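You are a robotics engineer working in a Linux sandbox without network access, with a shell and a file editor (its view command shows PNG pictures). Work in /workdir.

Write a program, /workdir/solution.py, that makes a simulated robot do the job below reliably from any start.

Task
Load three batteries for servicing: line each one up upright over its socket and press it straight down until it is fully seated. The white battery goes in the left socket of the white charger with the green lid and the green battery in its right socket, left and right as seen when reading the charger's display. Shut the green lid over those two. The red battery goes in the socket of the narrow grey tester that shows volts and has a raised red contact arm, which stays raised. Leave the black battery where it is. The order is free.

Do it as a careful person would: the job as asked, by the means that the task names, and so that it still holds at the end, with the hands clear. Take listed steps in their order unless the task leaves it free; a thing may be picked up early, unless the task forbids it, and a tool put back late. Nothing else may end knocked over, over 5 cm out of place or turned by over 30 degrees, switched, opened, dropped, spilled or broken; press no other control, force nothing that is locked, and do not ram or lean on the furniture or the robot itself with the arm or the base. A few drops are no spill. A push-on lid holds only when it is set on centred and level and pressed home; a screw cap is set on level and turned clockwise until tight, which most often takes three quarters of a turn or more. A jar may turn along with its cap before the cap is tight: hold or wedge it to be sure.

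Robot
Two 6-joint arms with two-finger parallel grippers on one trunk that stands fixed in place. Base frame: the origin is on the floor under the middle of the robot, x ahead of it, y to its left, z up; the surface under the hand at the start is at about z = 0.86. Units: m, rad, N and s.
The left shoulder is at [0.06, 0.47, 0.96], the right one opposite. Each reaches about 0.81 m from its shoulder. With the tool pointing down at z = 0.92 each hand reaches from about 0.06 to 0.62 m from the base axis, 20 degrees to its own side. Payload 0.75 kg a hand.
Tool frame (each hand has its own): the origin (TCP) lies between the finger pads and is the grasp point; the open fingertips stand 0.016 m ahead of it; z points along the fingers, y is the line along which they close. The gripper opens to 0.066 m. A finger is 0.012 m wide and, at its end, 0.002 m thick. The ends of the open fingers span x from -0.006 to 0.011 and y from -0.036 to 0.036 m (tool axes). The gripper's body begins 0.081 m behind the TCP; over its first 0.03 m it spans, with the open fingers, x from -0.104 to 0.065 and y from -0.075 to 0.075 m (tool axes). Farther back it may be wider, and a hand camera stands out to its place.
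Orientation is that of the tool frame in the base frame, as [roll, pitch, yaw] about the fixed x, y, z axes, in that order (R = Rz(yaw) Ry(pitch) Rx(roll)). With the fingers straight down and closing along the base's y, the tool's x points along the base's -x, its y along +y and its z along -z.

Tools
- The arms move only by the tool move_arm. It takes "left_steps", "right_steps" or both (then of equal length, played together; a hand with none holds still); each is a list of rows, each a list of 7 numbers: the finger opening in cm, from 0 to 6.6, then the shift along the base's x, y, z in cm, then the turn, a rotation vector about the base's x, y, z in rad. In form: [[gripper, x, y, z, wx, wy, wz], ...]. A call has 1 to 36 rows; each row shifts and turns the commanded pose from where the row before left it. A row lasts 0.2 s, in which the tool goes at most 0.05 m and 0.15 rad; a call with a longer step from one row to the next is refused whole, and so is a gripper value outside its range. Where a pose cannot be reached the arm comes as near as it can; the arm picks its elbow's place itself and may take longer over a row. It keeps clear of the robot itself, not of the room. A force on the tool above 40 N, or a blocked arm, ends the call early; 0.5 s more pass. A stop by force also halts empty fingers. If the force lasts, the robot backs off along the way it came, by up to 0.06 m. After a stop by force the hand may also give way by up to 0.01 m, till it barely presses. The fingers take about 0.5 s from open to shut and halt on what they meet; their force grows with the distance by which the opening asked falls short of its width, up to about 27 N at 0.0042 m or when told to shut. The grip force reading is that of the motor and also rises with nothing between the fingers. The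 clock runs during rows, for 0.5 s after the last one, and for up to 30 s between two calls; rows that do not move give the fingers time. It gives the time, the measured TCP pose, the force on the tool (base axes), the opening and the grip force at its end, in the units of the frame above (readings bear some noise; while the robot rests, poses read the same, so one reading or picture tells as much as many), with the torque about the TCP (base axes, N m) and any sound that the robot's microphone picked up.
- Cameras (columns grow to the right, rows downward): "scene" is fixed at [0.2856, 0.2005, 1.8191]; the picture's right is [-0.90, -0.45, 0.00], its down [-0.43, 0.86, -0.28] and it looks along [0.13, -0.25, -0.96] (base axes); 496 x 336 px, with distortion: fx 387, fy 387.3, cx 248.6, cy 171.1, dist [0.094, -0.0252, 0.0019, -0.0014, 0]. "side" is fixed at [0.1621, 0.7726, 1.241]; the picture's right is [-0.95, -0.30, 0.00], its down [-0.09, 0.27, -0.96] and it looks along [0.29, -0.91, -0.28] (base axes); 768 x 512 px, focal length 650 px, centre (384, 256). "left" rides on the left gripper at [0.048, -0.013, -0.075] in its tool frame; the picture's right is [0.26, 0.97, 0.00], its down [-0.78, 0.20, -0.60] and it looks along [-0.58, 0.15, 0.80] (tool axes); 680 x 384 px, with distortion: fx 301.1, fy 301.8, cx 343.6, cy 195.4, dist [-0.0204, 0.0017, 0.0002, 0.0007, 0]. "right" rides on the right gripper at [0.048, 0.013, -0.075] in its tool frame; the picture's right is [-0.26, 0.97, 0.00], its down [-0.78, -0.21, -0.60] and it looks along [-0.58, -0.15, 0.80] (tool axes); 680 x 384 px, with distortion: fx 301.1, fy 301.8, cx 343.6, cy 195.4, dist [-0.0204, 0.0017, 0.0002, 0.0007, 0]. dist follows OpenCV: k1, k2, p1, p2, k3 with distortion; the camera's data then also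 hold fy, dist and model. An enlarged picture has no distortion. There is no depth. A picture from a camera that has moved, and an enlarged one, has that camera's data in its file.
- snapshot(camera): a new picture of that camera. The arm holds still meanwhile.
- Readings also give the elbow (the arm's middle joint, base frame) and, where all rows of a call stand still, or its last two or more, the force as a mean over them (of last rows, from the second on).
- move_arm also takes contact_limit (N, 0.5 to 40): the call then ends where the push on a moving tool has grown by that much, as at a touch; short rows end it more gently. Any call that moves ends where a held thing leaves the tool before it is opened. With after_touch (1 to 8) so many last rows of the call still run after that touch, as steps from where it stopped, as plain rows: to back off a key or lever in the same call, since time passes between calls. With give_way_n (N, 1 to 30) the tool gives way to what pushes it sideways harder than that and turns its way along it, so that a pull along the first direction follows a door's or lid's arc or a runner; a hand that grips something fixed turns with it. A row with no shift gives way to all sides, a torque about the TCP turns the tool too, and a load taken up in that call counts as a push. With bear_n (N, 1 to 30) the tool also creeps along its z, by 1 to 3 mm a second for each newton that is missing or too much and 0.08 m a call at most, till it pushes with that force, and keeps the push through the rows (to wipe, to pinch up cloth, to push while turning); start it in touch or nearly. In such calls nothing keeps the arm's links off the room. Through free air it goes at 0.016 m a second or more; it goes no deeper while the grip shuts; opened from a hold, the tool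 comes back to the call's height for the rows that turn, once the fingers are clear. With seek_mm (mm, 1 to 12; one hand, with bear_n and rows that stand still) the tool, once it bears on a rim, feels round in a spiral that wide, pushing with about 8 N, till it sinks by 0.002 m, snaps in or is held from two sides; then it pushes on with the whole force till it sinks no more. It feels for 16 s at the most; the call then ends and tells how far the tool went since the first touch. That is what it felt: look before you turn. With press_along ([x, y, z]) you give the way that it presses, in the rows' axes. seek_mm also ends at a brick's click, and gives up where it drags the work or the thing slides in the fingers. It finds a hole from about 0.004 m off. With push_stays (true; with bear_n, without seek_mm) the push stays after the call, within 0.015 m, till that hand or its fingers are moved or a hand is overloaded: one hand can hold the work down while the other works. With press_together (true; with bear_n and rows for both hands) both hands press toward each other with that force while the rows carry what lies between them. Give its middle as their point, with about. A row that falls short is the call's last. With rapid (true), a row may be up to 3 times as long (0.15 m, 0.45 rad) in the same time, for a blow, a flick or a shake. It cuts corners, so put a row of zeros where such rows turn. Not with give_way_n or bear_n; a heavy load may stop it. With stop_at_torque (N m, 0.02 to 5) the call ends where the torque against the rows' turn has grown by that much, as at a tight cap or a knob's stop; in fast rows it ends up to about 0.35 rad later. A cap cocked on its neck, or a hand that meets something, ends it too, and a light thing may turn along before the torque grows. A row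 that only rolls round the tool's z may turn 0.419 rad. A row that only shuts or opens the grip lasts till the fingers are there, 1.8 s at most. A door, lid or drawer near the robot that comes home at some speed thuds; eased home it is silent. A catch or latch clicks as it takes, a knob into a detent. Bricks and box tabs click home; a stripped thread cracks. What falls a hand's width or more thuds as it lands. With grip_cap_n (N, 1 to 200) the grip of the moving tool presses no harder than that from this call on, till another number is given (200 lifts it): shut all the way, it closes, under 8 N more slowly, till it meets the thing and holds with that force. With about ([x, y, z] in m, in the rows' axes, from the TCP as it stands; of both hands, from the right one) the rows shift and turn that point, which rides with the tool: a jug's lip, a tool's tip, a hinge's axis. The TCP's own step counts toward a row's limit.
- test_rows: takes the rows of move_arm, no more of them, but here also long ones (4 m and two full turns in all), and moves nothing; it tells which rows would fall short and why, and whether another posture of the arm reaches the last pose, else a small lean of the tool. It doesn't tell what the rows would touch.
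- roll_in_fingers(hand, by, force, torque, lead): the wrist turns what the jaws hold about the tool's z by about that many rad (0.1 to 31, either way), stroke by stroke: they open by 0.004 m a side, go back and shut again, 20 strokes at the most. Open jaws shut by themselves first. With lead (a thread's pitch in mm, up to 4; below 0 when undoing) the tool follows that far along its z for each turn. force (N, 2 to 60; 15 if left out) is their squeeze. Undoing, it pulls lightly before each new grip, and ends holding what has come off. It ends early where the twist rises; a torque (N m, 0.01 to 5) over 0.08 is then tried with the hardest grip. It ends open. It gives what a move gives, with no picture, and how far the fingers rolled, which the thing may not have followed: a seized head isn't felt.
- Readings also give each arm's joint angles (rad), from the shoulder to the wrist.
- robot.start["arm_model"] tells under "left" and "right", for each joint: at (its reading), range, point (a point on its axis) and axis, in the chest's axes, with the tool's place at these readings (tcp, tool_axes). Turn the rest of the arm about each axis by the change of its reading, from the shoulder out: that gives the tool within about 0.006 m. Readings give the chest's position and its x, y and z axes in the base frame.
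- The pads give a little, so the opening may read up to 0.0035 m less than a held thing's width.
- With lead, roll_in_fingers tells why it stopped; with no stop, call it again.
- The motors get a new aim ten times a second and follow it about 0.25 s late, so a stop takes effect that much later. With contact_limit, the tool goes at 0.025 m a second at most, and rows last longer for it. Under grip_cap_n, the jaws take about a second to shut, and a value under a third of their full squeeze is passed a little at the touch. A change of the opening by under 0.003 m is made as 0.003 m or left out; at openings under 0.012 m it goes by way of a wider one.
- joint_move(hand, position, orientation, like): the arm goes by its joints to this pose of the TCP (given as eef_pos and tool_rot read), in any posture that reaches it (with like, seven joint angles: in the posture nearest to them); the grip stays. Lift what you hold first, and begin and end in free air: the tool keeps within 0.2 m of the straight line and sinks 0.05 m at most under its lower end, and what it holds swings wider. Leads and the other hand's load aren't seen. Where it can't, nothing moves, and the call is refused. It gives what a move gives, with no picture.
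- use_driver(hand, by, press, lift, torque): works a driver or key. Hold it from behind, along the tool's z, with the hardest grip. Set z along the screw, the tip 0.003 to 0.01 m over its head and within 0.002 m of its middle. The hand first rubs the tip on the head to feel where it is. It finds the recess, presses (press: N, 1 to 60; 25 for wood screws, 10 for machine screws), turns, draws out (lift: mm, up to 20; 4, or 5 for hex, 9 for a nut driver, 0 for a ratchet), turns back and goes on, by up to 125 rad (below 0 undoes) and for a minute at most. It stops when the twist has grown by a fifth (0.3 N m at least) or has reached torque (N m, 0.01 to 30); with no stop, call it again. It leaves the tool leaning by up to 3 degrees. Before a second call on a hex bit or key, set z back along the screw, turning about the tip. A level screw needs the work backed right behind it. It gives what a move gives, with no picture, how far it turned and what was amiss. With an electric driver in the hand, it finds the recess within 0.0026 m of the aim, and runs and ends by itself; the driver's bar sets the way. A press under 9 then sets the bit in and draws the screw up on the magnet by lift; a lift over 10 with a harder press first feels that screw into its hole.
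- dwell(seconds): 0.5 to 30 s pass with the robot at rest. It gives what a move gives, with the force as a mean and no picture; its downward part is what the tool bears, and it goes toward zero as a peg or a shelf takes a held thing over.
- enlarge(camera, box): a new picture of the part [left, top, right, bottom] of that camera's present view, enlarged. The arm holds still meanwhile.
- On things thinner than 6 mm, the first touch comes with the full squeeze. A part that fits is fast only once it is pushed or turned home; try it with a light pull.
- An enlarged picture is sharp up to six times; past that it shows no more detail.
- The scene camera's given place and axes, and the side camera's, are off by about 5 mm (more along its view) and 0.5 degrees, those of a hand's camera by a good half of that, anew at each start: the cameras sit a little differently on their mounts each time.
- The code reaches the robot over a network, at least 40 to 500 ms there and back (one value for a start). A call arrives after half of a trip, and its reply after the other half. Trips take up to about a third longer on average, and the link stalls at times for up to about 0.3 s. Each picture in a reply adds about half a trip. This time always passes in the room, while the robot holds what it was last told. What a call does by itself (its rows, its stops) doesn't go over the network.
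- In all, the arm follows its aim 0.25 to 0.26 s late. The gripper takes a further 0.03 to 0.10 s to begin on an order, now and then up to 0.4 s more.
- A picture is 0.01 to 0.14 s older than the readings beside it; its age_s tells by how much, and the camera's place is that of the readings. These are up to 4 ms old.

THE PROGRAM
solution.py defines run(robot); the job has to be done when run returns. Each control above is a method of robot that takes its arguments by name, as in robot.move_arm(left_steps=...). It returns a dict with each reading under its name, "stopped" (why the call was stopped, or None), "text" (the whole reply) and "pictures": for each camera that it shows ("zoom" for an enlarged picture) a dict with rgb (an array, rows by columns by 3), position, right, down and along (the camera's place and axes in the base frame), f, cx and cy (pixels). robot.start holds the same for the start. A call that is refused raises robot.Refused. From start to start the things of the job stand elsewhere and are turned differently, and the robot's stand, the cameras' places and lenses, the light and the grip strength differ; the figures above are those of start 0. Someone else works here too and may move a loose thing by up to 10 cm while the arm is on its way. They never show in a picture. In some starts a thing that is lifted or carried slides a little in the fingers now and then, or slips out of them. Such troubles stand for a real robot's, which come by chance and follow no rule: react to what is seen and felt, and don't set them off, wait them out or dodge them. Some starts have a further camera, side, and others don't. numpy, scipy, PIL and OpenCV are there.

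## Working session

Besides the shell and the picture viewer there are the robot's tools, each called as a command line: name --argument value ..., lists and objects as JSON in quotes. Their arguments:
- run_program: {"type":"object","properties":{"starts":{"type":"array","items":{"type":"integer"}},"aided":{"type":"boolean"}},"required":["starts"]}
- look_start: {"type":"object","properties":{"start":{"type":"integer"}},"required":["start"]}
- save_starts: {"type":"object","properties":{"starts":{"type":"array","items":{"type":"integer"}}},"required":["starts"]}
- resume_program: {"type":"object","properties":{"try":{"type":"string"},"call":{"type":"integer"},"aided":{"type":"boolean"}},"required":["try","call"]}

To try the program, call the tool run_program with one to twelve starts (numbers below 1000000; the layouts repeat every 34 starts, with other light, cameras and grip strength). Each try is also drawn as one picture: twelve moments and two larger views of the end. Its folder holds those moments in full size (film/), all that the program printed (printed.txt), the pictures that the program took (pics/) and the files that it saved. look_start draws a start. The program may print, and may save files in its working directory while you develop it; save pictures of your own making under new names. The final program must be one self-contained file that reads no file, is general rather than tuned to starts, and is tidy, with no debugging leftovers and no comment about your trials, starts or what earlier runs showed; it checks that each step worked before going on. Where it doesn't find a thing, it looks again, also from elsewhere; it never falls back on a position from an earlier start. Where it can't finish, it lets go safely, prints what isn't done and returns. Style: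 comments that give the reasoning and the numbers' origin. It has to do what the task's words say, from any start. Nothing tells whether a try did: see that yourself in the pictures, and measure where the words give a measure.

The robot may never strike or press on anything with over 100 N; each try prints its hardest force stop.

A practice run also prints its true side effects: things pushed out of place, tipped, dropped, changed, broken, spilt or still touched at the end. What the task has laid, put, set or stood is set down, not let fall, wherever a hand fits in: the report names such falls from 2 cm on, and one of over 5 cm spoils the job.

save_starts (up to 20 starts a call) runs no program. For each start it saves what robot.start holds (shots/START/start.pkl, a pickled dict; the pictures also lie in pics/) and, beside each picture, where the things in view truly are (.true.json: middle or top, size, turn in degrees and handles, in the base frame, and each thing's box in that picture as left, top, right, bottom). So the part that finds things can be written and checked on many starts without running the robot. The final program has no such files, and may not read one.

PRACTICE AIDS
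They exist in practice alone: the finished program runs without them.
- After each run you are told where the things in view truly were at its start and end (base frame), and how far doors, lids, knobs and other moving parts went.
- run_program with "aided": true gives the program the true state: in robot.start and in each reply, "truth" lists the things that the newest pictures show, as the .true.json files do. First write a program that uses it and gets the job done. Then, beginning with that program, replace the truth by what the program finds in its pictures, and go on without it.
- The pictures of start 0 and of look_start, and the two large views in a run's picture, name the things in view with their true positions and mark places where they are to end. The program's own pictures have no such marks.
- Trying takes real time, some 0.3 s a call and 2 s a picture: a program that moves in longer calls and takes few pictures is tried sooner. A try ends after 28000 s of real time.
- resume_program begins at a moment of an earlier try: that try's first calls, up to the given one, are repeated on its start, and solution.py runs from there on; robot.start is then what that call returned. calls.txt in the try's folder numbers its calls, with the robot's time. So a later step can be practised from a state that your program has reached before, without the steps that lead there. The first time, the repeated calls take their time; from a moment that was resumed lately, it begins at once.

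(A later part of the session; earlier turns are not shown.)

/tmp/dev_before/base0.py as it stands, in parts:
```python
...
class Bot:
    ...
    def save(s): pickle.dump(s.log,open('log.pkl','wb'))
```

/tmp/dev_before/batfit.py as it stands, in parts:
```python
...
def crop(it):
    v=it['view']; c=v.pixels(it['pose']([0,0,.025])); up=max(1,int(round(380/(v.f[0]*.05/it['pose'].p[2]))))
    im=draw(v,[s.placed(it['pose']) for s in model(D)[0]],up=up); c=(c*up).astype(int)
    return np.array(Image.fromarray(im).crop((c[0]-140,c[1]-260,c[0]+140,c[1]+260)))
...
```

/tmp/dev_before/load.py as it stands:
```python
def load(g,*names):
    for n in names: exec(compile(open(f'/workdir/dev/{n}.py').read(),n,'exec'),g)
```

run_program --starts '[275014,378851,563778,403571,130417,45963,2376,49399,147898,985217]' --aided false

```text
start 275014: the program ran to its end; ended at 351 s after 209 calls; force stops 0; side effects: none; picture: runs/024_start275014/film.png
truly, at the start (base frame, m): rechargeable battery middle [0.375, -0.097, 0.885], turned -102.0 degrees; battery charger first well top [0.57, -0.12, 0.882], turned -90.0 degrees; rechargeable battery middle [0.45, -0.263, 0.885], turned -44.0 degrees; battery charger second well top [0.57, -0.18, 0.882], turned -90.0 degrees; battery charger lid middle [0.619, -0.15, 0.97], turned to 100.2 degrees (shut 0.0, open 105.0); alkaline battery middle [0.373, 0.102, 0.885], turned 150.0 degrees; battery tester well top [0.47, 0.02, 0.882], turned -90.0 degrees; alkaline battery middle [0.34, -0.17, 0.885], turned 90.0 degrees; photo slide middle [0.358, 0.48, 0.861], turned -90.0 degrees; photo slide middle [0.358, 0.55, 0.861], turned -86.0 degrees; hard drive middle [0.378, 0.335, 0.873], turned -90.0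 degrees; slide scanner scan button middle [0.658, 0.55, 1.033], slid to -0.0 (shut 0.0, open 0.003); light bulb middle [0.408, -0.39, 0.917], turned 90.0 degrees; photo slide middle [0.358, 0.62, 0.861], turned -82.0 degrees; battery tester test button middle [0.432, -0.008, 0.885], slid to -0.0 (shut 0.0, open 0.003); slide scanner middle [0.678, 0.55, 0.945], turned -90.0 degrees
truly, at the end (base frame, m): rechargeable battery middle [0.567, -0.123, 0.907], turned -139.0 degrees; battery charger first well top [0.569, -0.12, 0.882], turned -89.0 degrees; rechargeable battery middle [0.57, -0.181, 0.907], turned -9.0 degrees; battery charger second well top [0.569, -0.18, 0.882], turned -89.0 degrees; battery charger lid middle [0.576, -0.15, 0.937], turned to 0.4 degrees (shut 0.0, open 105.0); alkaline battery middle [0.469, 0.021, 0.907], turned 156.0 degrees; battery tester well top [0.47, 0.02, 0.882], turned -90.0 degrees; alkaline battery middle [0.34, -0.17, 0.885], turned 90.0 degrees; hard drive middle [0.378, 0.335, 0.873], turned -90.0 degrees; light bulb middle [0.408, -0.39, 0.917], turned 90.0 degrees; battery tester test button middle [0.432, -0.008, 0.885], slid to -0.0 (shut 0.0, open 0.003)
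truly, parts that move: battery charger lid turns from 0 (shut) to 105 (open) degrees: 100.2 at the start, 0.4 to 105 on the way, 0.4 at the end; slide scanner scan button slides from 0 (shut) to 3 (open) mm: -0 at the start, -0 to -0 on the way, -0 at the end; battery tester test button slides from 0 (shut) to 3 (open) mm: -0 at the start, -0 to -0 on the way, -0 at the end; battery tester contact lid turns from 0 (shut) to 105 (open) degrees: 100.1 at the start, 100.1 to 100.4 on the way, 100.4 at the end; drive eraser start button slides from 0 (shut) to 3 (open) mm: -0 at the start, -0 to -0 on the way, -0 at the end; drive eraser drawer slides from 0 (shut) to 170 (open) mm: 0 at the start, 0 to 0 on the way, 0 at the end; bulb tester test button slides from 0 (shut) to 3 (open) mm: -0 at the start, -0 to -0 on the way, -0 at the end

start 378851: the program ran to its end; ended at 477 s after 258 calls; force stops 0; side effects: none; picture: runs/024_start378851/film.png
truly, at the start (base frame, m): rechargeable battery middle [0.369, -0.077, 0.885], turned 131.0 degrees; battery charger first well top [0.57, -0.12, 0.882], turned -90.0 degrees; rechargeable battery middle [0.439, -0.262, 0.885], turned 81.0 degrees; battery charger second well top [0.57, -0.18, 0.882], turned -90.0 degrees; battery charger lid middle [0.619, -0.15, 0.97], turned to 100.2 degrees (shut 0.0, open 105.0); alkaline battery middle [0.465, 0.204, 0.885], turned 71.0 degrees; battery tester well top [0.47, 0.02, 0.882], turned -90.0 degrees; alkaline battery middle [0.34, -0.17, 0.885], turned 90.0 degrees; battery tester contact lid middle [0.518, 0.02, 0.97], turned to 100.1 degrees (shut 0.0, open 105.0); battery tester test button middle [0.432, -0.008, 0.885], slid to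 -0.0 (shut 0.0, open 0.003); light bulb middle [0.408, -0.39, 0.917], turned 90.0 degrees; battery tester middle [0.45, 0.02, 0.898], turned -90.0 degrees; light bulb middle [0.408, -0.485, 0.917], turned 90.0 degrees; battery charger middle [0.55, -0.15, 0.896], turned -90.0 degrees; hard drive middle [0.378, 0.335, 0.873], turned -90.0 degrees; drive eraser start button middle [0.653, 0.08, 1.003], slid to -0.0 (shut 0.0, open 0.003)
truly, at the end (base frame, m): rechargeable battery middle [0.567, -0.122, 0.907], turned 93.0 degrees; battery charger first well top [0.569, -0.12, 0.882], turned -90.0 degrees; rechargeable battery middle [0.571, -0.179, 0.907], turned 104.0 degrees; battery charger second well top [0.57, -0.18, 0.882], turned -90.0 degrees; battery charger lid middle [0.577, -0.15, 0.937], turned to 0.4 degrees (shut 0.0, open 105.0); alkaline battery middle [0.469, 0.022, 0.907], turned 50.0 degrees; battery tester well top [0.47, 0.02, 0.882], turned -90.0 degrees; alkaline battery middle [0.34, -0.17, 0.885], turned 90.0 degrees; hard drive middle [0.378, 0.335, 0.873], turned -90.0 degrees; light bulb middle [0.408, -0.39, 0.917], turned 90.0 degrees
truly, parts that move: battery charger lid turns from 0 (shut) to 105 (open) degrees: 100.2 at the start, 0.4 to 105 on the way, 0.4 at the end; battery tester contact lid turns from 0 (shut) to 105 (open) degrees: 100.1 at the start, 100.1 to 103 on the way, 103 at the end; battery tester test button slides from 0 (shut) to 3 (open) mm: -0 at the start, -0 to -0 on the way, -0 at the end; drive eraser start button slides from 0 (shut) to 3 (open) mm: -0 at the start, -0 to -0 on the way, -0 at the end; drive eraser drawer slides from 0 (shut) to 170 (open) mm: 0 at the start, 0 to 0 on the way,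 0 at the end; bulb tester test button slides from 0 (shut) to 3 (open) mm: -0 at the start, -0 to -0 on the way, -0 at the end

start 563778: the program ran to its end; ended at 357 s after 227 calls; force stops 0; side effects: none; picture: runs/024_start563778/film.png
truly, at the start (base frame, m): rechargeable battery middle [0.445, -0.112, 0.885], turned -106.0 degrees; battery charger first well top [0.57, -0.12, 0.882], turned -90.0 degrees; rechargeable battery middle [0.359, -0.274, 0.885], turned 27.0 degrees; battery charger second well top [0.57, -0.18, 0.882], turned -90.0 degrees; battery charger lid middle [0.619, -0.15, 0.97], turned to 100.2 degrees (shut 0.0, open 105.0); alkaline battery middle [0.413, 0.199, 0.885], turned 74.0 degrees; battery tester well top [0.47, 0.02, 0.882], turned -90.0 degrees; alkaline battery middle [0.34, -0.17, 0.885], turned 90.0 degrees; battery tester contact lid middle [0.518, 0.02, 0.97], turned to 100.1 degrees (shut 0.0, open 105.0); battery tester test button middle [0.432, -0.008, 0.885], slid to -0.0 (shut 0.0, open 0.003); battery tester middle [0.45, 0.02, 0.898], turned -90.0 degrees; light bulb middle [0.408, -0.39, 0.917], turned 90.0 degrees; battery charger middle [0.55, -0.15, 0.896], turned -90.0 degrees; light bulb middle [0.408, -0.485, 0.917], turned 90.0 degrees; drive eraser start button middle [0.653, 0.08, 1.003], slid to -0.0 (shut 0.0, open 0.003); hard drive middle [0.378, 0.335, 0.873], turned -90.0 degrees
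truly, at the end (base frame, m): rechargeable battery middle [0.568, -0.121, 0.907], turned -136.0 degrees; battery charger first well top [0.57, -0.12, 0.882], turned -90.0 degrees; rechargeable battery middle [0.568, -0.181, 0.907], turned 35.0 degrees; battery charger second well top [0.57, -0.18, 0.882], turned -90.0 degrees; battery charger lid middle [0.578, -0.15, 0.937], turned to 0.4 degrees (shut 0.0, open 105.0); alkaline battery middle [0.469, 0.023, 0.907], turned 65.0 degrees; battery tester well top [0.47, 0.021, 0.882], turned -89.0 degrees; alkaline battery middle [0.34, -0.17, 0.885], turned 90.0 degrees; light bulb middle [0.408, -0.39, 0.917], turned 90.0 degrees; hard drive middle [0.378, 0.335, 0.873], turned -90.0 degrees; battery tester test button middle [0.432, -0.007, 0.885], slid to -0.0 (shut 0.0, open 0.003)
truly, parts that move: battery charger lid turns from 0 (shut) to 105 (open) degrees: 100.2 at the start, 0.4 to 101.2 on the way, 0.4 at the end; battery tester contact lid turns from 0 (shut) to 105 (open) degrees: 100.1 at the start, 100.1 to 103.2 on the way, 103.2 at the end; battery tester test button slides from 0 (shut) to 3 (open) mm: -0 at the start, -0 to -0 on the way, -0 at the end; drive eraser start button slides from 0 (shut) to 3 (open) mm: -0 at the start, -0 to -0 on the way, -0 at the end; drive eraser drawer slides from 0 (shut) to 170 (open) mm: 0 at the start, 0 to 0 on the way, 0 at the end; bulb tester test button slides from 0 (shut) to 3 (open) mm: -0 at the start, -0 to -0 on the way, -0 at the end

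start 403571: the program ran to its end; ended at 422 s after 235 calls; force stops 0; side effects: none; picture: runs/024_start403571/film.png
truly, at the start (base frame, m): rechargeable battery middle [0.36, -0.065, 0.885], turned 55.0 degrees; battery charger first well top [0.57, -0.07, 0.882], turned -90.0 degrees; rechargeable battery middle [0.488, -0.201, 0.885], turned -108.0 degrees; battery charger second well top [0.57, -0.13, 0.882], turned -90.0 degrees; battery charger lid middle [0.619, -0.1, 0.97], turned to 100.2 degrees (shut 0.0, open 105.0); alkaline battery middle [0.411, 0.182, 0.885], turned -46.0 degrees; battery tester well top [0.47, 0.07, 0.882], turned -90.0 degrees; alkaline battery middle [0.34, -0.12, 0.885], turned 90.0 degrees; battery tester contact lid middle [0.518, 0.07, 0.97], turned to 100.1 degrees (shut 0.0, open 105.0); battery tester test button middle [0.432, 0.042, 0.885], slid to -0.0 (shut 0.0, open 0.003); light bulb middle [0.408, -0.34, 0.917], turned 90.0 degrees; battery tester middle [0.45, 0.07, 0.898], turned -90.0 degrees; battery charger middle [0.55, -0.1, 0.896], turned -90.0 degrees; light bulb middle [0.408, -0.435, 0.917], turned 90.0 degrees; hard drive middle [0.378, 0.385, 0.873], turned -90.0 degrees; drive eraser start button middle [0.653, 0.13, 1.003], slid to -0.0 (shut 0.0, open 0.003)
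truly, at the end (base frame, m): rechargeable battery middle [0.569, -0.071, 0.907], turned 9.0 degrees; battery charger first well top [0.57, -0.07, 0.882], turned -90.0 degrees; rechargeable battery middle [0.57, -0.13, 0.907], turned -67.0 degrees; battery charger lid middle [0.578, -0.1, 0.937], turned to 0.4 degrees (shut 0.0, open 105.0); alkaline battery middle [0.468, 0.073, 0.907], turned -31.0 degrees; battery tester well top [0.47, 0.071, 0.882], turned -90.0 degrees; alkaline battery middle [0.34, -0.12, 0.885], turned 90.0 degrees; light bulb middle [0.408, -0.34, 0.917], turned 90.0 degrees; hard drive middle [0.378, 0.385, 0.873], turned -90.0 degrees; light bulb middle [0.408, -0.435, 0.917], turned 90.0 degrees; battery tester test button middle [0.432, 0.042, 0.885], slid to -0.0 (shut 0.0, open 0.003)
truly, parts that move: battery charger lid turns from 0 (shut) to 105 (open) degrees: 100.2 at the start, 0.4 to 100.7 on the way, 0.4 at the end; battery tester contact lid turns from 0 (shut) to 105 (open) degrees: 100.1 at the start, 100.1 to 105 on the way, 105 at the end; battery tester test button slides from 0 (shut) to 3 (open) mm: -0 at the start, -0 to -0 on the way, -0 at the end; drive eraser start button slides from 0 (shut) to 3 (open) mm: -0 at the start, -0 to -0 on the way, -0 at the end; drive eraser drawer slides from 0 (shut) to 170 (open) mm: 0 at the start, 0 to 0 on the way, 0 at the end; bulb tester test button slides from 0 (shut) to 3 (open) mm: -0 at the start, -0 to -0 on the way, -0 at the end

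start 130417: the program ran to its end; ended at 432 s after 217 calls; force stops 0; side effects: none; picture: runs/024_start130417/film.png
truly, at the start (base frame, m): rechargeable battery middle [0.426, -0.11, 0.885], turned 152.0 degrees; battery charger first well top [0.57, -0.12, 0.882], turned -90.0 degrees; rechargeable battery middle [0.431, -0.289, 0.885], turned -102.0 degrees; battery charger second well top [0.57, -0.18, 0.882], turned -90.0 degrees; battery charger lid middle [0.619, -0.15, 0.97], turned to 100.2 degrees (shut 0.0, open 105.0); alkaline battery middle [0.469, 0.132, 0.885], turned -124.0 degrees; battery tester well top [0.47, 0.02, 0.882], turned -90.0 degrees; alkaline battery middle [0.34, -0.17, 0.885], turned 90.0 degrees; battery tester contact lid middle [0.518, 0.02, 0.97], turned to 100.1 degrees (shut 0.0, open 105.0); battery tester test button middle [0.432, -0.008, 0.885], slid to -0.0 (shut 0.0, open 0.003); light bulb middle [0.408, -0.39, 0.917], turned 90.0 degrees; battery tester middle [0.45, 0.02, 0.898], turned -90.0 degrees; light bulb middle [0.408, -0.485, 0.917], turned 90.0 degrees; battery charger middle [0.55, -0.15, 0.896], turned -90.0 degrees; drive eraser start button middle [0.653, 0.08, 1.003], slid to -0.0 (shut 0.0, open 0.003); hard drive middle [0.378, 0.335, 0.873], turned -90.0 degrees
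truly, at the end (base frame, m): rechargeable battery middle [0.568, -0.121, 0.907], turned 115.0 degrees; battery charger first well top [0.57, -0.12, 0.882], turned -90.0 degrees; rechargeable battery middle [0.568, -0.181, 0.907], turned -59.0 degrees; battery charger second well top [0.57, -0.18, 0.882], turned -90.0 degrees; battery charger lid middle [0.578, -0.15, 0.937], turned to 0.4 degrees (shut 0.0, open 105.0); alkaline battery middle [0.471, 0.019, 0.907], turned -114.0 degrees; battery tester well top [0.47, 0.02, 0.882], turned -90.0 degrees; alkaline battery middle [0.34, -0.17, 0.885], turned 90.0 degrees; light bulb middle [0.408, -0.39, 0.917], turned 90.0 degrees; hard drive middle [0.378, 0.335, 0.873], turned -90.0 degrees; battery tester test button middle [0.432, -0.008, 0.885], slid to -0.0 (shut 0.0, open 0.003)
truly, parts that move: battery charger lid turns from 0 (shut) to 105 (open) degrees: 100.2 at the start, 0.4 to 101.3 on the way, 0.4 at the end; battery tester contact lid turns from 0 (shut) to 105 (open) degrees: 100.1 at the start, 100.1 to 100.3 on the way, 100.3 at the end; battery tester test button slides from 0 (shut) to 3 (open) mm: -0 at the start, -0 to -0 on the way, -0 at the end; drive eraser start button slides from 0 (shut) to 3 (open) mm: -0 at the start, -0 to -0 on the way, -0 at the end; drive eraser drawer slides from 0 (shut) to 170 (open) mm: 0 at the start, 0 to 0 on the way, 0 at the end; bulb tester test button slides from 0 (shut) to 3 (open) mm: -0 at the start, -0 to -0 on the way, -0 at the end

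start 45963: the program ran to its end; ended at 338 s after 227 calls; force stops 0; side effects: none; picture: runs/024_start45963/film.png
truly, at the start (base frame, m): rechargeable battery middle [0.415, -0.077, 0.885], turned 100.0 degrees; battery charger first well top [0.57, -0.07, 0.882], turned -90.0 degrees; rechargeable battery middle [0.473, -0.28, 0.885], turned 11.0 degrees; battery charger second well top [0.57, -0.13, 0.882], turned -90.0 degrees; battery charger lid middle [0.619, -0.1, 0.97], turned to 100.2 degrees (shut 0.0, open 105.0); alkaline battery middle [0.356, 0.127, 0.885], turned 102.0 degrees; battery tester well top [0.47, 0.07, 0.882], turned -90.0 degrees; alkaline battery middle [0.34, -0.12, 0.885], turned 90.0 degrees; light bulb middle [0.408, -0.34, 0.917], turned 90.0 degrees; battery tester test button middle [0.432, 0.042, 0.885], slid to -0.0 (shut 0.0, open 0.003); battery tester contact lid middle [0.518, 0.07, 0.97], turned to 100.1 degrees (shut 0.0, open 105.0); battery tester middle [0.45, 0.07, 0.898], turned -90.0 degrees; light bulb middle [0.408, -0.435, 0.917], turned 90.0 degrees; bulb stand middle [0.408, -0.435, 0.871], turned -90.0 degrees; battery charger middle [0.55, -0.1, 0.896], turned -90.0 degrees; drive eraser start button middle [0.653, 0.13, 1.003], slid to -0.0 (shut 0.0, open 0.003)
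truly, at the end (base frame, m): rechargeable battery middle [0.569, -0.071, 0.907], turned 75.0 degrees; battery charger first well top [0.57, -0.07, 0.882], turned -90.0 degrees; rechargeable battery middle [0.569, -0.131, 0.907], turned 90.0 degrees; battery charger second well top [0.57, -0.13, 0.882], turned -90.0 degrees; battery charger lid middle [0.578, -0.1, 0.937], turned to 0.4 degrees (shut 0.0, open 105.0); alkaline battery middle [0.47, 0.071, 0.907], turned 140.0 degrees; battery tester well top [0.47, 0.07, 0.882], turned -90.0 degrees; alkaline battery middle [0.34, -0.12, 0.885], turned 90.0 degrees; light bulb middle [0.408, -0.34, 0.917], turned 90.0 degrees; hard drive middle [0.378, 0.385, 0.873], turned -90.0 degrees; light bulb middle [0.408, -0.435, 0.917], turned 90.0 degrees; battery tester test button middle [0.432, 0.042, 0.885], slid to -0.0 (shut 0.0, open 0.003)
truly, parts that move: battery charger lid turns from 0 (shut) to 105 (open) degrees: 100.2 at the start, 0.4 to 100.8 on the way, 0.4 at the end; battery tester test button slides from 0 (shut) to 3 (open) mm: -0 at the start, -0 to -0 on the way, -0 at the end; battery tester contact lid turns from 0 (shut) to 105 (open) degrees: 100.1 at the start, 100.1 to 100.5 on the way, 100.5 at the end; drive eraser start button slides from 0 (shut) to 3 (open) mm: -0 at the start, -0 to -0 on the way, -0 at the end; bulb tester test button slides from 0 (shut) to 3 (open) mm: -0 at the start, -0 to -0 on the way, -0 at the end; drive eraser drawer slides from 0 (shut) to 170 (open) mm: 0 at the start, 0 to 0 on the way, 0 at the end

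start 2376: the program ran to its end; ended at 442 s after 238 calls; force stops 0; side effects: none; picture: runs/024_start2376/film.png
truly, at the start (base frame, m): rechargeable battery middle [0.465, -0.093, 0.885], turned -167.0 degrees; battery charger first well top [0.57, -0.17, 0.882], turned -90.0 degrees; rechargeable battery middle [0.473, -0.31, 0.885], turned 80.0 degrees; battery charger second well top [0.57, -0.23, 0.882], turned -90.0 degrees; battery charger lid middle [0.619, -0.2, 0.97], turned to 100.2 degrees (shut 0.0, open 105.0); alkaline battery middle [0.422, 0.16, 0.885], turned -64.0 degrees; battery tester well top [0.47, -0.03, 0.882], turned -90.0 degrees; alkaline battery middle [0.34, -0.22, 0.885], turned 90.0 degrees; photo slide middle [0.358, 0.5, 0.861], turned -86.0 degrees; photo slide middle [0.358, 0.43, 0.861], turned -90.0 degrees; photo slide middle [0.358, 0.57, 0.861], turned -82.0 degrees; slide scanner scan button middle [0.658, 0.5, 1.033], slid to -0.0 (shut 0.0, open 0.003); battery tester test button middle [0.432, -0.058, 0.885], slid to -0.0 (shut 0.0, open 0.003); hard drive middle [0.378, 0.285, 0.873], turned -90.0 degrees; battery tester contact lid middle [0.518, -0.03, 0.97], turned to 100.1 degrees (shut 0.0, open 105.0); slide scanner middle [0.678, 0.5, 0.945], turned -90.0 degrees
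truly, at the end (base frame, m): rechargeable battery middle [0.57, -0.171, 0.907], turned 107.0 degrees; battery charger first well top [0.57, -0.17, 0.882], turned -90.0 degrees; rechargeable battery middle [0.568, -0.23, 0.907], turned 111.0 degrees; battery charger second well top [0.57, -0.23, 0.882], turned -90.0 degrees; battery charger lid middle [0.578, -0.2, 0.937], turned to 0.4 degrees (shut 0.0, open 105.0); alkaline battery middle [0.469, -0.028, 0.907], turned -60.0 degrees; battery tester well top [0.47, -0.03, 0.882], turned -90.0 degrees; alkaline battery middle [0.34, -0.22, 0.885], turned 90.0 degrees; hard drive middle [0.378, 0.285, 0.873], turned -90.0 degrees; battery tester test button middle [0.432, -0.058, 0.885], slid to -0.0 (shut 0.0, open 0.003); light bulb middle [0.408, -0.44, 0.917], turned 90.0 degrees; photo slide middle [0.358, 0.43, 0.861], turned -90.0 degrees
truly, parts that move: battery charger lid turns from 0 (shut) to 105 (open) degrees: 100.2 at the start, 0.4 to 101.1 on the way, 0.4 at the end; slide scanner scan button slides from 0 (shut) to 3 (open) mm: -0 at the start, -0 to -0 on the way, -0 at the end; battery tester test button slides from 0 (shut) to 3 (open) mm: -0 at the start, -0 to -0 on the way, -0 at the end; battery tester contact lid turns from 0 (shut) to 105 (open) degrees: 100.1 at the start, 100.1 to 100.4 on the way, 100.4 at the end; drive eraser start button slides from 0 (shut) to 3 (open) mm: -0 at the start, -0 to -0 on the way, -0 at the end; drive eraser drawer slides from 0 (shut) to 170 (open) mm: 0 at the start, 0 to 0 on the way, 0 at the end; bulb tester test button slides from 0 (shut) to 3 (open) mm: -0 at the start, -0 to -0 on the way, -0 at the end

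start 49399: the program ran to its end; ended at 344 s after 208 calls; force stops 0; side effects: none; picture: runs/024_start49399/film.png
truly, at the start (base frame, m): rechargeable battery middle [0.381, -0.067, 0.885], turned -90.0 degrees; battery charger first well top [0.57, -0.07, 0.882], turned -90.0 degrees; rechargeable battery middle [0.457, -0.195, 0.885], turned -155.0 degrees; battery charger second well top [0.57, -0.13, 0.882], turned -90.0 degrees; battery charger lid middle [0.619, -0.1, 0.97], turned to 100.2 degrees (shut 0.0, open 105.0); alkaline battery middle [0.494, 0.24, 0.885], turned 72.0 degrees; battery tester well top [0.47, 0.07, 0.882], turned -90.0 degrees; alkaline battery middle [0.34, -0.12, 0.885], turned 90.0 degrees; light bulb middle [0.408, -0.34, 0.917], turned 90.0 degrees; battery tester test button middle [0.432, 0.042, 0.885], slid to -0.0 (shut 0.0, open 0.003); battery tester contact lid middle [0.518, 0.07, 0.97], turned to 100.1 degrees (shut 0.0, open 105.0); battery tester middle [0.45, 0.07, 0.898], turned -90.0 degrees; light bulb middle [0.408, -0.435, 0.917], turned 90.0 degrees; battery charger middle [0.55, -0.1, 0.896], turned -90.0 degrees; bulb stand middle [0.408, -0.435, 0.871], turned -90.0 degrees; drive eraser start button middle [0.653, 0.13, 1.003], slid to -0.0 (shut 0.0, open 0.003)
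truly, at the end (base frame, m): rechargeable battery middle [0.571, -0.07, 0.907], turned -121.0 degrees; battery charger first well top [0.57, -0.07, 0.882], turned -90.0 degrees; rechargeable battery middle [0.569, -0.131, 0.907], turned -155.0 degrees; battery charger second well top [0.57, -0.13, 0.882], turned -90.0 degrees; battery charger lid middle [0.578, -0.1, 0.937], turned to 0.4 degrees (shut 0.0, open 105.0); alkaline battery middle [0.471, 0.069, 0.907], turned 49.0 degrees; battery tester well top [0.47, 0.07, 0.882], turned -90.0 degrees; alkaline battery middle [0.34, -0.12, 0.885], turned 90.0 degrees; light bulb middle [0.408, -0.34, 0.917], turned 90.0 degrees; hard drive middle [0.378, 0.385, 0.873], turned -90.0 degrees; light bulb middle [0.408, -0.435, 0.917], turned 90.0 degrees; battery tester test button middle [0.432, 0.042, 0.885], slid to -0.0 (shut 0.0, open 0.003)
truly, parts that move: battery charger lid turns from 0 (shut) to 105 (open) degrees: 100.2 at the start, 0.4 to 100.6 on the way, 0.4 at the end; battery tester test button slides from 0 (shut) to 3 (open) mm: -0 at the start, -0 to -0 on the way, -0 at the end; battery tester contact lid turns from 0 (shut) to 105 (open) degrees: 100.1 at the start, 100.1 to 100.3 on the way, 100.3 at the end; drive eraser start button slides from 0 (shut) to 3 (open) mm: -0 at the start, -0 to -0 on the way, -0 at the end; drive eraser drawer slides from 0 (shut) to 170 (open) mm: 0 at the start, 0 to 0 on the way, 0 at the end; bulb tester test button slides from 0 (shut) to 3 (open) mm: -0 at the start, -0 to -0 on the way, -0 at the end

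start 147898: the program ran to its end; ended at 400 s after 206 calls; force stops 0; side effects: none; picture: runs/024_start147898/film.png
truly, at the start (base frame, m): rechargeable battery middle [0.392, -0.065, 0.885], turned 52.0 degrees; battery charger first well top [0.57, -0.07, 0.882], turned -90.0 degrees; rechargeable battery middle [0.479, -0.216, 0.885], turned -8.0 degrees; battery charger second well top [0.57, -0.13, 0.882], turned -90.0 degrees; battery charger lid middle [0.619, -0.1, 0.97], turned to 100.2 degrees (shut 0.0, open 105.0); alkaline battery middle [0.451, 0.197, 0.885], turned 64.0 degrees; battery tester well top [0.47, 0.07, 0.882], turned -90.0 degrees; alkaline battery middle [0.34, -0.12, 0.885], turned 90.0 degrees; light bulb middle [0.408, -0.34, 0.917], turned 90.0 degrees; battery tester contact lid middle [0.518, 0.07, 0.97], turned to 100.1 degrees (shut 0.0, open 105.0); battery tester test button middle [0.432, 0.042, 0.885], slid to -0.0 (shut 0.0, open 0.003); battery tester middle [0.45, 0.07, 0.898], turned -90.0 degrees; light bulb middle [0.408, -0.435, 0.917], turned 90.0 degrees; bulb stand middle [0.408, -0.435, 0.871], turned -90.0 degrees; battery charger middle [0.55, -0.1, 0.896], turned -90.0 degrees; light bulb middle [0.408, -0.53, 0.917], turned 90.0 degrees
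truly, at the end (base frame, m): rechargeable battery middle [0.57, -0.071, 0.907], turned 18.0 degrees; battery charger first well top [0.57, -0.07, 0.882], turned -90.0 degrees; rechargeable battery middle [0.568, -0.132, 0.907], turned 39.0 degrees; battery charger second well top [0.57, -0.13, 0.882], turned -90.0 degrees; battery charger lid middle [0.578, -0.1, 0.937], turned to 0.4 degrees (shut 0.0, open 105.0); alkaline battery middle [0.472, 0.07, 0.907], turned 74.0 degrees; battery tester well top [0.47, 0.07, 0.882], turned -90.0 degrees; alkaline battery middle [0.34, -0.12, 0.885], turned 90.0 degrees; light bulb middle [0.408, -0.34, 0.917], turned 90.0 degrees; light bulb middle [0.408, -0.435, 0.917], turned 90.0 degrees; hard drive middle [0.378, 0.385, 0.873], turned -90.0 degrees; battery tester test button middle [0.432, 0.042, 0.885], slid to -0.0 (shut 0.0, open 0.003)
truly, parts that move: battery charger lid turns from 0 (shut) to 105 (open) degrees: 100.2 at the start, 0.4 to 101.1 on the way, 0.4 at the end; battery tester contact lid turns from 0 (shut) to 105 (open) degrees: 100.1 at the start, 100.1 to 100.5 on the way, 100.5 at the end; battery tester test button slides from 0 (shut) to 3 (open) mm: -0 at the start, -0 to -0 on the way, -0 at the end; drive eraser start button slides from 0 (shut) to 3 (open) mm: -0 at the start, -0 to -0 on the way, -0 at the end; drive eraser drawer slides from 0 (shut) to 170 (open) mm: 0 at the start, 0 to 0 on the way, 0 at the end; bulb tester test button slides from 0 (shut) to 3 (open) mm: -0 at the start, -0 to -0 on the way, -0 at the end

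start 985217: the program ran to its end; ended at 341 s after 227 calls; force stops 0; side effects: none; picture: runs/024_start985217/film.png
truly, at the start (base frame, m): rechargeable battery middle [0.459, -0.033, 0.885], turned -143.0 degrees; battery charger first well top [0.57, -0.07, 0.882], turned -90.0 degrees; rechargeable battery middle [0.454, -0.218, 0.885], turned 151.0 degrees; battery charger second well top [0.57, -0.13, 0.882], turned -90.0 degrees; battery charger lid middle [0.619, -0.1, 0.97], turned to 100.2 degrees (shut 0.0, open 105.0); alkaline battery middle [0.455, 0.23, 0.885], turned -76.0 degrees; battery tester well top [0.47, 0.07, 0.882], turned -90.0 degrees; battery tester test button middle [0.432, 0.042, 0.885], slid to -0.0 (shut 0.0, open 0.003); battery tester contact lid middle [0.518, 0.07, 0.97], turned to 100.1 degrees (shut 0.0, open 105.0); alkaline battery middle [0.34, -0.12, 0.885], turned 90.0 degrees; battery tester middle [0.45, 0.07, 0.898], turned -90.0 degrees; light bulb middle [0.408, -0.34, 0.917], turned 90.0 degrees; drive eraser start button middle [0.653, 0.13, 1.003], slid to -0.0 (shut 0.0, open 0.003); battery charger middle [0.55, -0.1, 0.896], turned -90.0 degrees; light bulb middle [0.408, -0.435, 0.917], turned 90.0 degrees; hard drive middle [0.378, 0.385, 0.873], turned -90.0 degrees
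truly, at the end (base frame, m): rechargeable battery middle [0.568, -0.071, 0.907], turned -138.0 degrees; battery charger first well top [0.57, -0.07, 0.882], turned -90.0 degrees; rechargeable battery middle [0.569, -0.131, 0.907], turned -177.0 degrees; battery charger second well top [0.57, -0.13, 0.882], turned -90.0 degrees; battery charger lid middle [0.578, -0.1, 0.937], turned to 0.4 degrees (shut 0.0, open 105.0); alkaline battery middle [0.468, 0.072, 0.907], turned -59.0 degrees; battery tester well top [0.47, 0.07, 0.882], turned -90.0 degrees; alkaline battery middle [0.34, -0.12, 0.885], turned 90.0 degrees; light bulb middle [0.408, -0.34, 0.917], turned 90.0 degrees; hard drive middle [0.378, 0.385, 0.873], turned -90.0 degrees; light bulb middle [0.408, -0.435, 0.917], turned 90.0 degrees; battery tester test button middle [0.432, 0.042, 0.885], slid to -0.0 (shut 0.0, open 0.003)
truly, parts that move: battery charger lid turns from 0 (shut) to 105 (open) degrees: 100.2 at the start, 0.4 to 100.8 on the way, 0.4 at the end; battery tester test button slides from 0 (shut) to 3 (open) mm: -0 at the start, -0 to -0 on the way, -0 at the end; battery tester contact lid turns from 0 (shut) to 105 (open) degrees: 100.1 at the start, 100.1 to 100.4 on the way, 100.4 at the end; drive eraser start button slides from 0 (shut) to 3 (open) mm: -0 at the start, -0 to -0 on the way, -0 at the end; drive eraser drawer slides from 0 (shut) to 170 (open) mm: 0 at the start, 0 to 0 on the way, 0 at the end; bulb tester test button slides from 0 (shut) to 3 (open) mm: -0 at the start, -0 to -0 on the way, -0 at the end
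```

```bash
cd /workdir; cp solution.py dev/good_024.py; for d in runs/024_*; do echo "== $d: $(cat $d/printed.txt | tr '\n' '|')"; done; ls runs/024_start378851; cat dev/sum.py; head -5 runs/024_start378851/calls.txt | cut -c1-400
```

```text
== runs/024_start130417: 
== runs/024_start147898: 
== runs/024_start2376: 
== runs/024_start275014: 
== runs/024_start378851: 
== runs/024_start403571: 
== runs/024_start45963: 
== runs/024_start49399: 
== runs/024_start563778: 
== runs/024_start985217: 
calls.txt
film
film.png
pics
printed.txt
solution.py
# sum.py RUNPREFIX: anomalies in the logs
import glob,re,sys,numpy as np
num=lambda s:np.array(s.split(),float)
for d in sorted(glob.glob('/workdir/runs/'+sys.argv[1]+'*')):
    out=[];errs=[];tilt=0;prev={}
    for l in open(d+'/log.txt'):
        l=re.sub(r'np.float64|array','',l); n=l.split(']')[0][1:]
        m=re.search(r'\] load (\w+) ([\d.]+)/\d+ d=\[(.*?)\] r=\[(.*?)\](?:.*err \[(.*?)\] tilt (\w+))?',l)
        if m:
            if np.linalg.norm(num(m[3]))>2 or np.linalg.norm(num(m[4]))>2 or float(m[2])<.55: out.append(f'{n} load {m[1]} {m[2]} d{num(m[3])} r{num(m[4])} tilt {m[6]}')
            if m[5]: errs.append(np.abs(num(m[5])).max()); tilt=max(tilt,int(m[6]))
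        m=re.search(r'\] battery (\w+) ([\d.]+)/\d+ \[(.*?)\]',l)
        if m and (np.linalg.norm(num(m[3]))>6 or float(m[2])<.55): out.append(f'{n} battery {m[1]} {m[2]} {num(m[3])}')
        m=re.search(r'\] lowered to ([-\d.]+)',l)
        if m and abs(float(m[1]))>2: out.append(f'{n} lowered {m[1]}')
        if 'SETBACK' in l or 'LYING' in l or ('!!' in l and 'thud' not in l): out.append(re.sub(' +',' ',l.strip())[:150])
        m=re.search(r'plan (\w+) (\w+) lean (\d+) heading (-?\d+)',l)
        if m: prev[m[1]]=f'{m[2][0]}{m[3]}/{m[4]}'
    print(d.split('/')[-1],' '.join(prev.values()),'maxerr',max(errs,default=None),'tilt',tilt); [print('    ',o) for o in out]
1 3.8 s move_arm
2 7.5 s move_arm
3 7.9 s snapshot
4 13.2 s enlarge
5 17.1 s enlarge
```

View /workdir/runs/024_start378851/film.png

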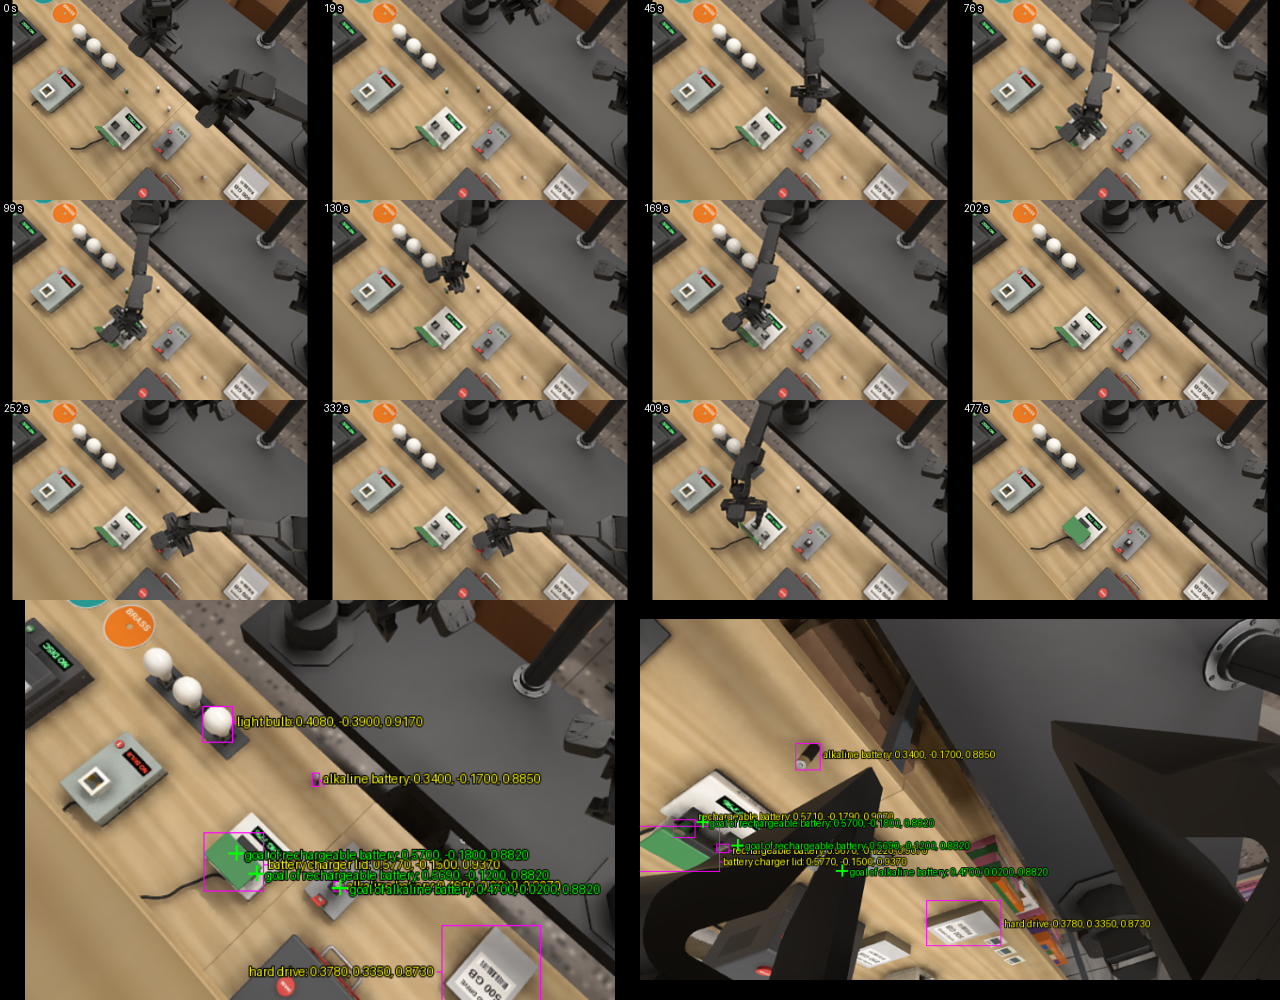

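```bash
cd /workdir; for d in runs/024_*; do echo "== $d: $(ls $d/pics/*.png | sed 's/.*_//; s/.png//' | cut -c1 | tr -d '\n')"; done; awk '{print $1,$2,$4}' runs/024_start378851/calls.txt | grep -v move_arm | tr '\n' ';'; echo; ls runs/024_start378851/pics/*.png | xargs -n1 basename | tr '\n' ' '
```

```text
== runs/024_start130417: lrssszzzzzzzzzzzzrrrrrrrrrszzzzrrrrrrrrszzzzlllllllllszzzrrszz
== runs/024_start147898: lrssszzzzzzrrrrrrrrrszzzzrrrrrrrrszzzzlllllllllszzzrrszz
== runs/024_start2376: lrssszzzzzzrrrrrrrrrrszzzzrrrrrrrrszzzzlllllllllszzzrrszz
== runs/024_start275014: lrssszzzzrrrrrrrrrszzzzrrrrrrrrszzzzlllllllllszzzrrszz
== runs/024_start378851: lrssszzzzzrrrrrrrrrszzzzrrrrrrrrszzzzlllllllllllszzzrrszz
== runs/024_start403571: lrssszzzzzzzzzzzzrrrrrrrrrszzzzzzzzzzzzrrrrrrrrszzzzlllllllllllszzzrrszz
== runs/024_start45963: lrssszzzzzzrrrrrrrrrszzzzzrrrrrrrrszzzzzlllllllllszzzzrrszzz
== runs/024_start49399: lrssszzzzzzrrrrrrrrrszzzzrrrrrrrrszzzzlllllllllszzzrrszz
== runs/024_start563778: lrssszzzzzzzzzzzzrrrrrrrrrszzzzzzzzzzzzrrrrrrrrszzzzzlllllllllszzzzrrszzz
== runs/024_start985217: lrssszzzzzzrrrrrrrrrszzzzrrrrrrrrszzzzlllllllllszzzrrszz
3 7.9 snapshot;4 13.2 enlarge;5 17.1 enlarge;6 17.8 enlarge;7 18.8 enlarge;8 19.6 enlarge;10 28.4 snapshot;14 36.1 snapshot;17 41.0 snapshot;20 45.1 snapshot;24 52.1 snapshot;27 57.8 snapshot;29 63.8 snapshot;31 70.2 snapshot;48 96.5 snapshot;54 110.2 snapshot;55 110.9 enlarge;56 111.6 enlarge;57 112.3 enlarge;58 113.3 enlarge;61 125.6 snapshot;64 130.2 snapshot;66 133.0 snapshot;70 140.0 snapshot;74 146.5 snapshot;77 153.5 snapshot;79 160.3 snapshot;97 187.3 snapshot;104 202.4 snapshot;105 203.1 enlarge;106 203.8 enlarge;107 204.5 enlarge;108 205.3 enlarge;111 214.4 snapshot;114 220.7 snapshot;117 225.7 snapshot;119 228.4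 snapshot;123 235.4 snapshot;126 241.0 snapshot;128 245.4 snapshot;135 257.1 snapshot;159 291.4 snapshot;162 295.1 snapshot;191 335.1 snapshot;197 347.6 snapshot;198 348.3 enlarge;199 349.0 enlarge;200 349.6 enlarge;202 355.4 snapshot;205 362.2 snapshot;256 469.9 snapshot;257 476.4 enlarge;258 477.1 enlarge;
000_left.png 000_right.png 000_scene.png 000_side.png 004_scene.png 005_zoom.png 007_zoom.png 008_zoom.png 009_zoom.png 011_zoom.png 014_right.png 019_right.png 023_right.png 027_right.png 032_right.png 036_right.png 039_right.png 042_right.png 063_right.png 071_scene.png 072_zoom.png 073_zoom.png 074_zoom.png 075_zoom.png 079_right.png 082_right.png 085_right.png 090_right.png 095_right.png 098_right.png 101_right.png 121_right.png 130_scene.png 131_zoom.png 132_zoom.png 133_zoom.png 134_zoom.png 138_left.png 141_left.png 144_left.png 147_left.png 151_left.png 155_left.png 157_left.png 165_left.png 191_left.png 194_left.png 226_left.png 232_scene.png 233_zoom.png 234_zoom.png 235_zoom.png 237_right.png 240_right.png 296_scene.png 297_zoom.png 298_zoom.png 
```

```bash
cd /workdir; python3 - <<'E'
from PIL import Image, ImageDraw
import glob,json
rows=[]
for s in (378851,403571):
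    fs=sorted(glob.glob(f'runs/024_start{s}/pics/*_left.png'))[-4:]
    for f in fs:
        j=json.load(open(f[:-4]+'.json')); print(s,f[-12:],j['position'])
    rows.append(fs)
W,H=400,384
im=Image.new('RGB',(W*4,H*2))
for r,fs in enumerate(rows):
    for c,f in enumerate(fs):
        p=Image.open(f).crop((140,0,540,384)); ImageDraw.Draw(p).text((4,4),f[9:],fill='yellow'); im.paste(p,(c*W,r*H))
im.save('/tmp/m1.png')
E
sed -n 128,197p runs/024_start378851/calls.txt | tr '\n' ';'
```

```text
378851 165_left.png [0.3871, 0.0216, 1.0118]
378851 191_left.png [0.3851, 0.023, 0.9913]
378851 194_left.png [0.3861, 0.0222, 1.0118]
378851 226_left.png [0.3858, 0.0241, 0.9837]
403571 170_left.png [0.4059, 0.0684, 1.0238]
403571 187_left.png [0.4038, 0.0702, 1.0005]
403571 189_left.png [0.4044, 0.0697, 1.0223]
403571 208_left.png [0.4035, 0.07, 0.9961]
128 245.4 s snapshot;129 249.8 s move_arm;130 251.1 s move_arm;131 252.4 s move_arm;132 253.9 s move_arm;133 255.4 s move_arm;134 256.7 s move_arm;135 257.1 s snapshot;136 262.0 s move_arm;137 263.3 s move_arm;138 264.6 s move_arm;139 265.9 s move_arm;140 267.2 s move_arm;141 268.5 s move_arm;142 269.9 s move_arm;143 271.2 s move_arm;144 272.5 s move_arm;145 273.8 s move_arm;146 275.1 s move_arm;147 276.4 s move_arm;148 277.8 s move_arm;149 279.1 s move_arm;150 280.4 s move_arm;151 281.7 s move_arm;152 283.1 s move_arm;153 284.4 s move_arm;154 285.7 s move_arm;155 287.1 s move_arm;156 288.4 s move_arm;157 289.7 s move_arm;158 291.0 s move_arm;159 291.4 s snapshot;160 293.4 s move_arm;161 294.7 s move_arm;162 295.1 s snapshot;163 299.0 s move_arm;164 300.3 s move_arm;165 301.6 s move_arm;166 303.1 s move_arm;167 304.4 s move_arm;168 305.7 s move_arm;169 307.0 s move_arm;170 308.3 s move_arm;171 309.6 s move_arm;172 311.0 s move_arm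;173 312.3 s move_arm;174 313.6 s move_arm;175 314.9 s move_arm;176 316.2 s move_arm;177 317.7 s move_arm;178 319.0 s move_arm;179 320.3 s move_arm;180 321.6 s move_arm;181 322.9 s move_arm;182 324.3 s move_arm;183 325.6 s move_arm;184 326.9 s move_arm;185 328.2 s move_arm;186 329.5 s move_arm;187 330.9 s move_arm;188 332.1 s move_arm;189 333.4 s move_arm;190 334.8 s move_arm;191 335.1 s snapshot;192 337.5 s move_arm;193 339.2 s move_arm;194 341.7 s move_arm;195 343.2 s move_arm;196 347.1 s move_arm;197 347.6 s snapshot;
```

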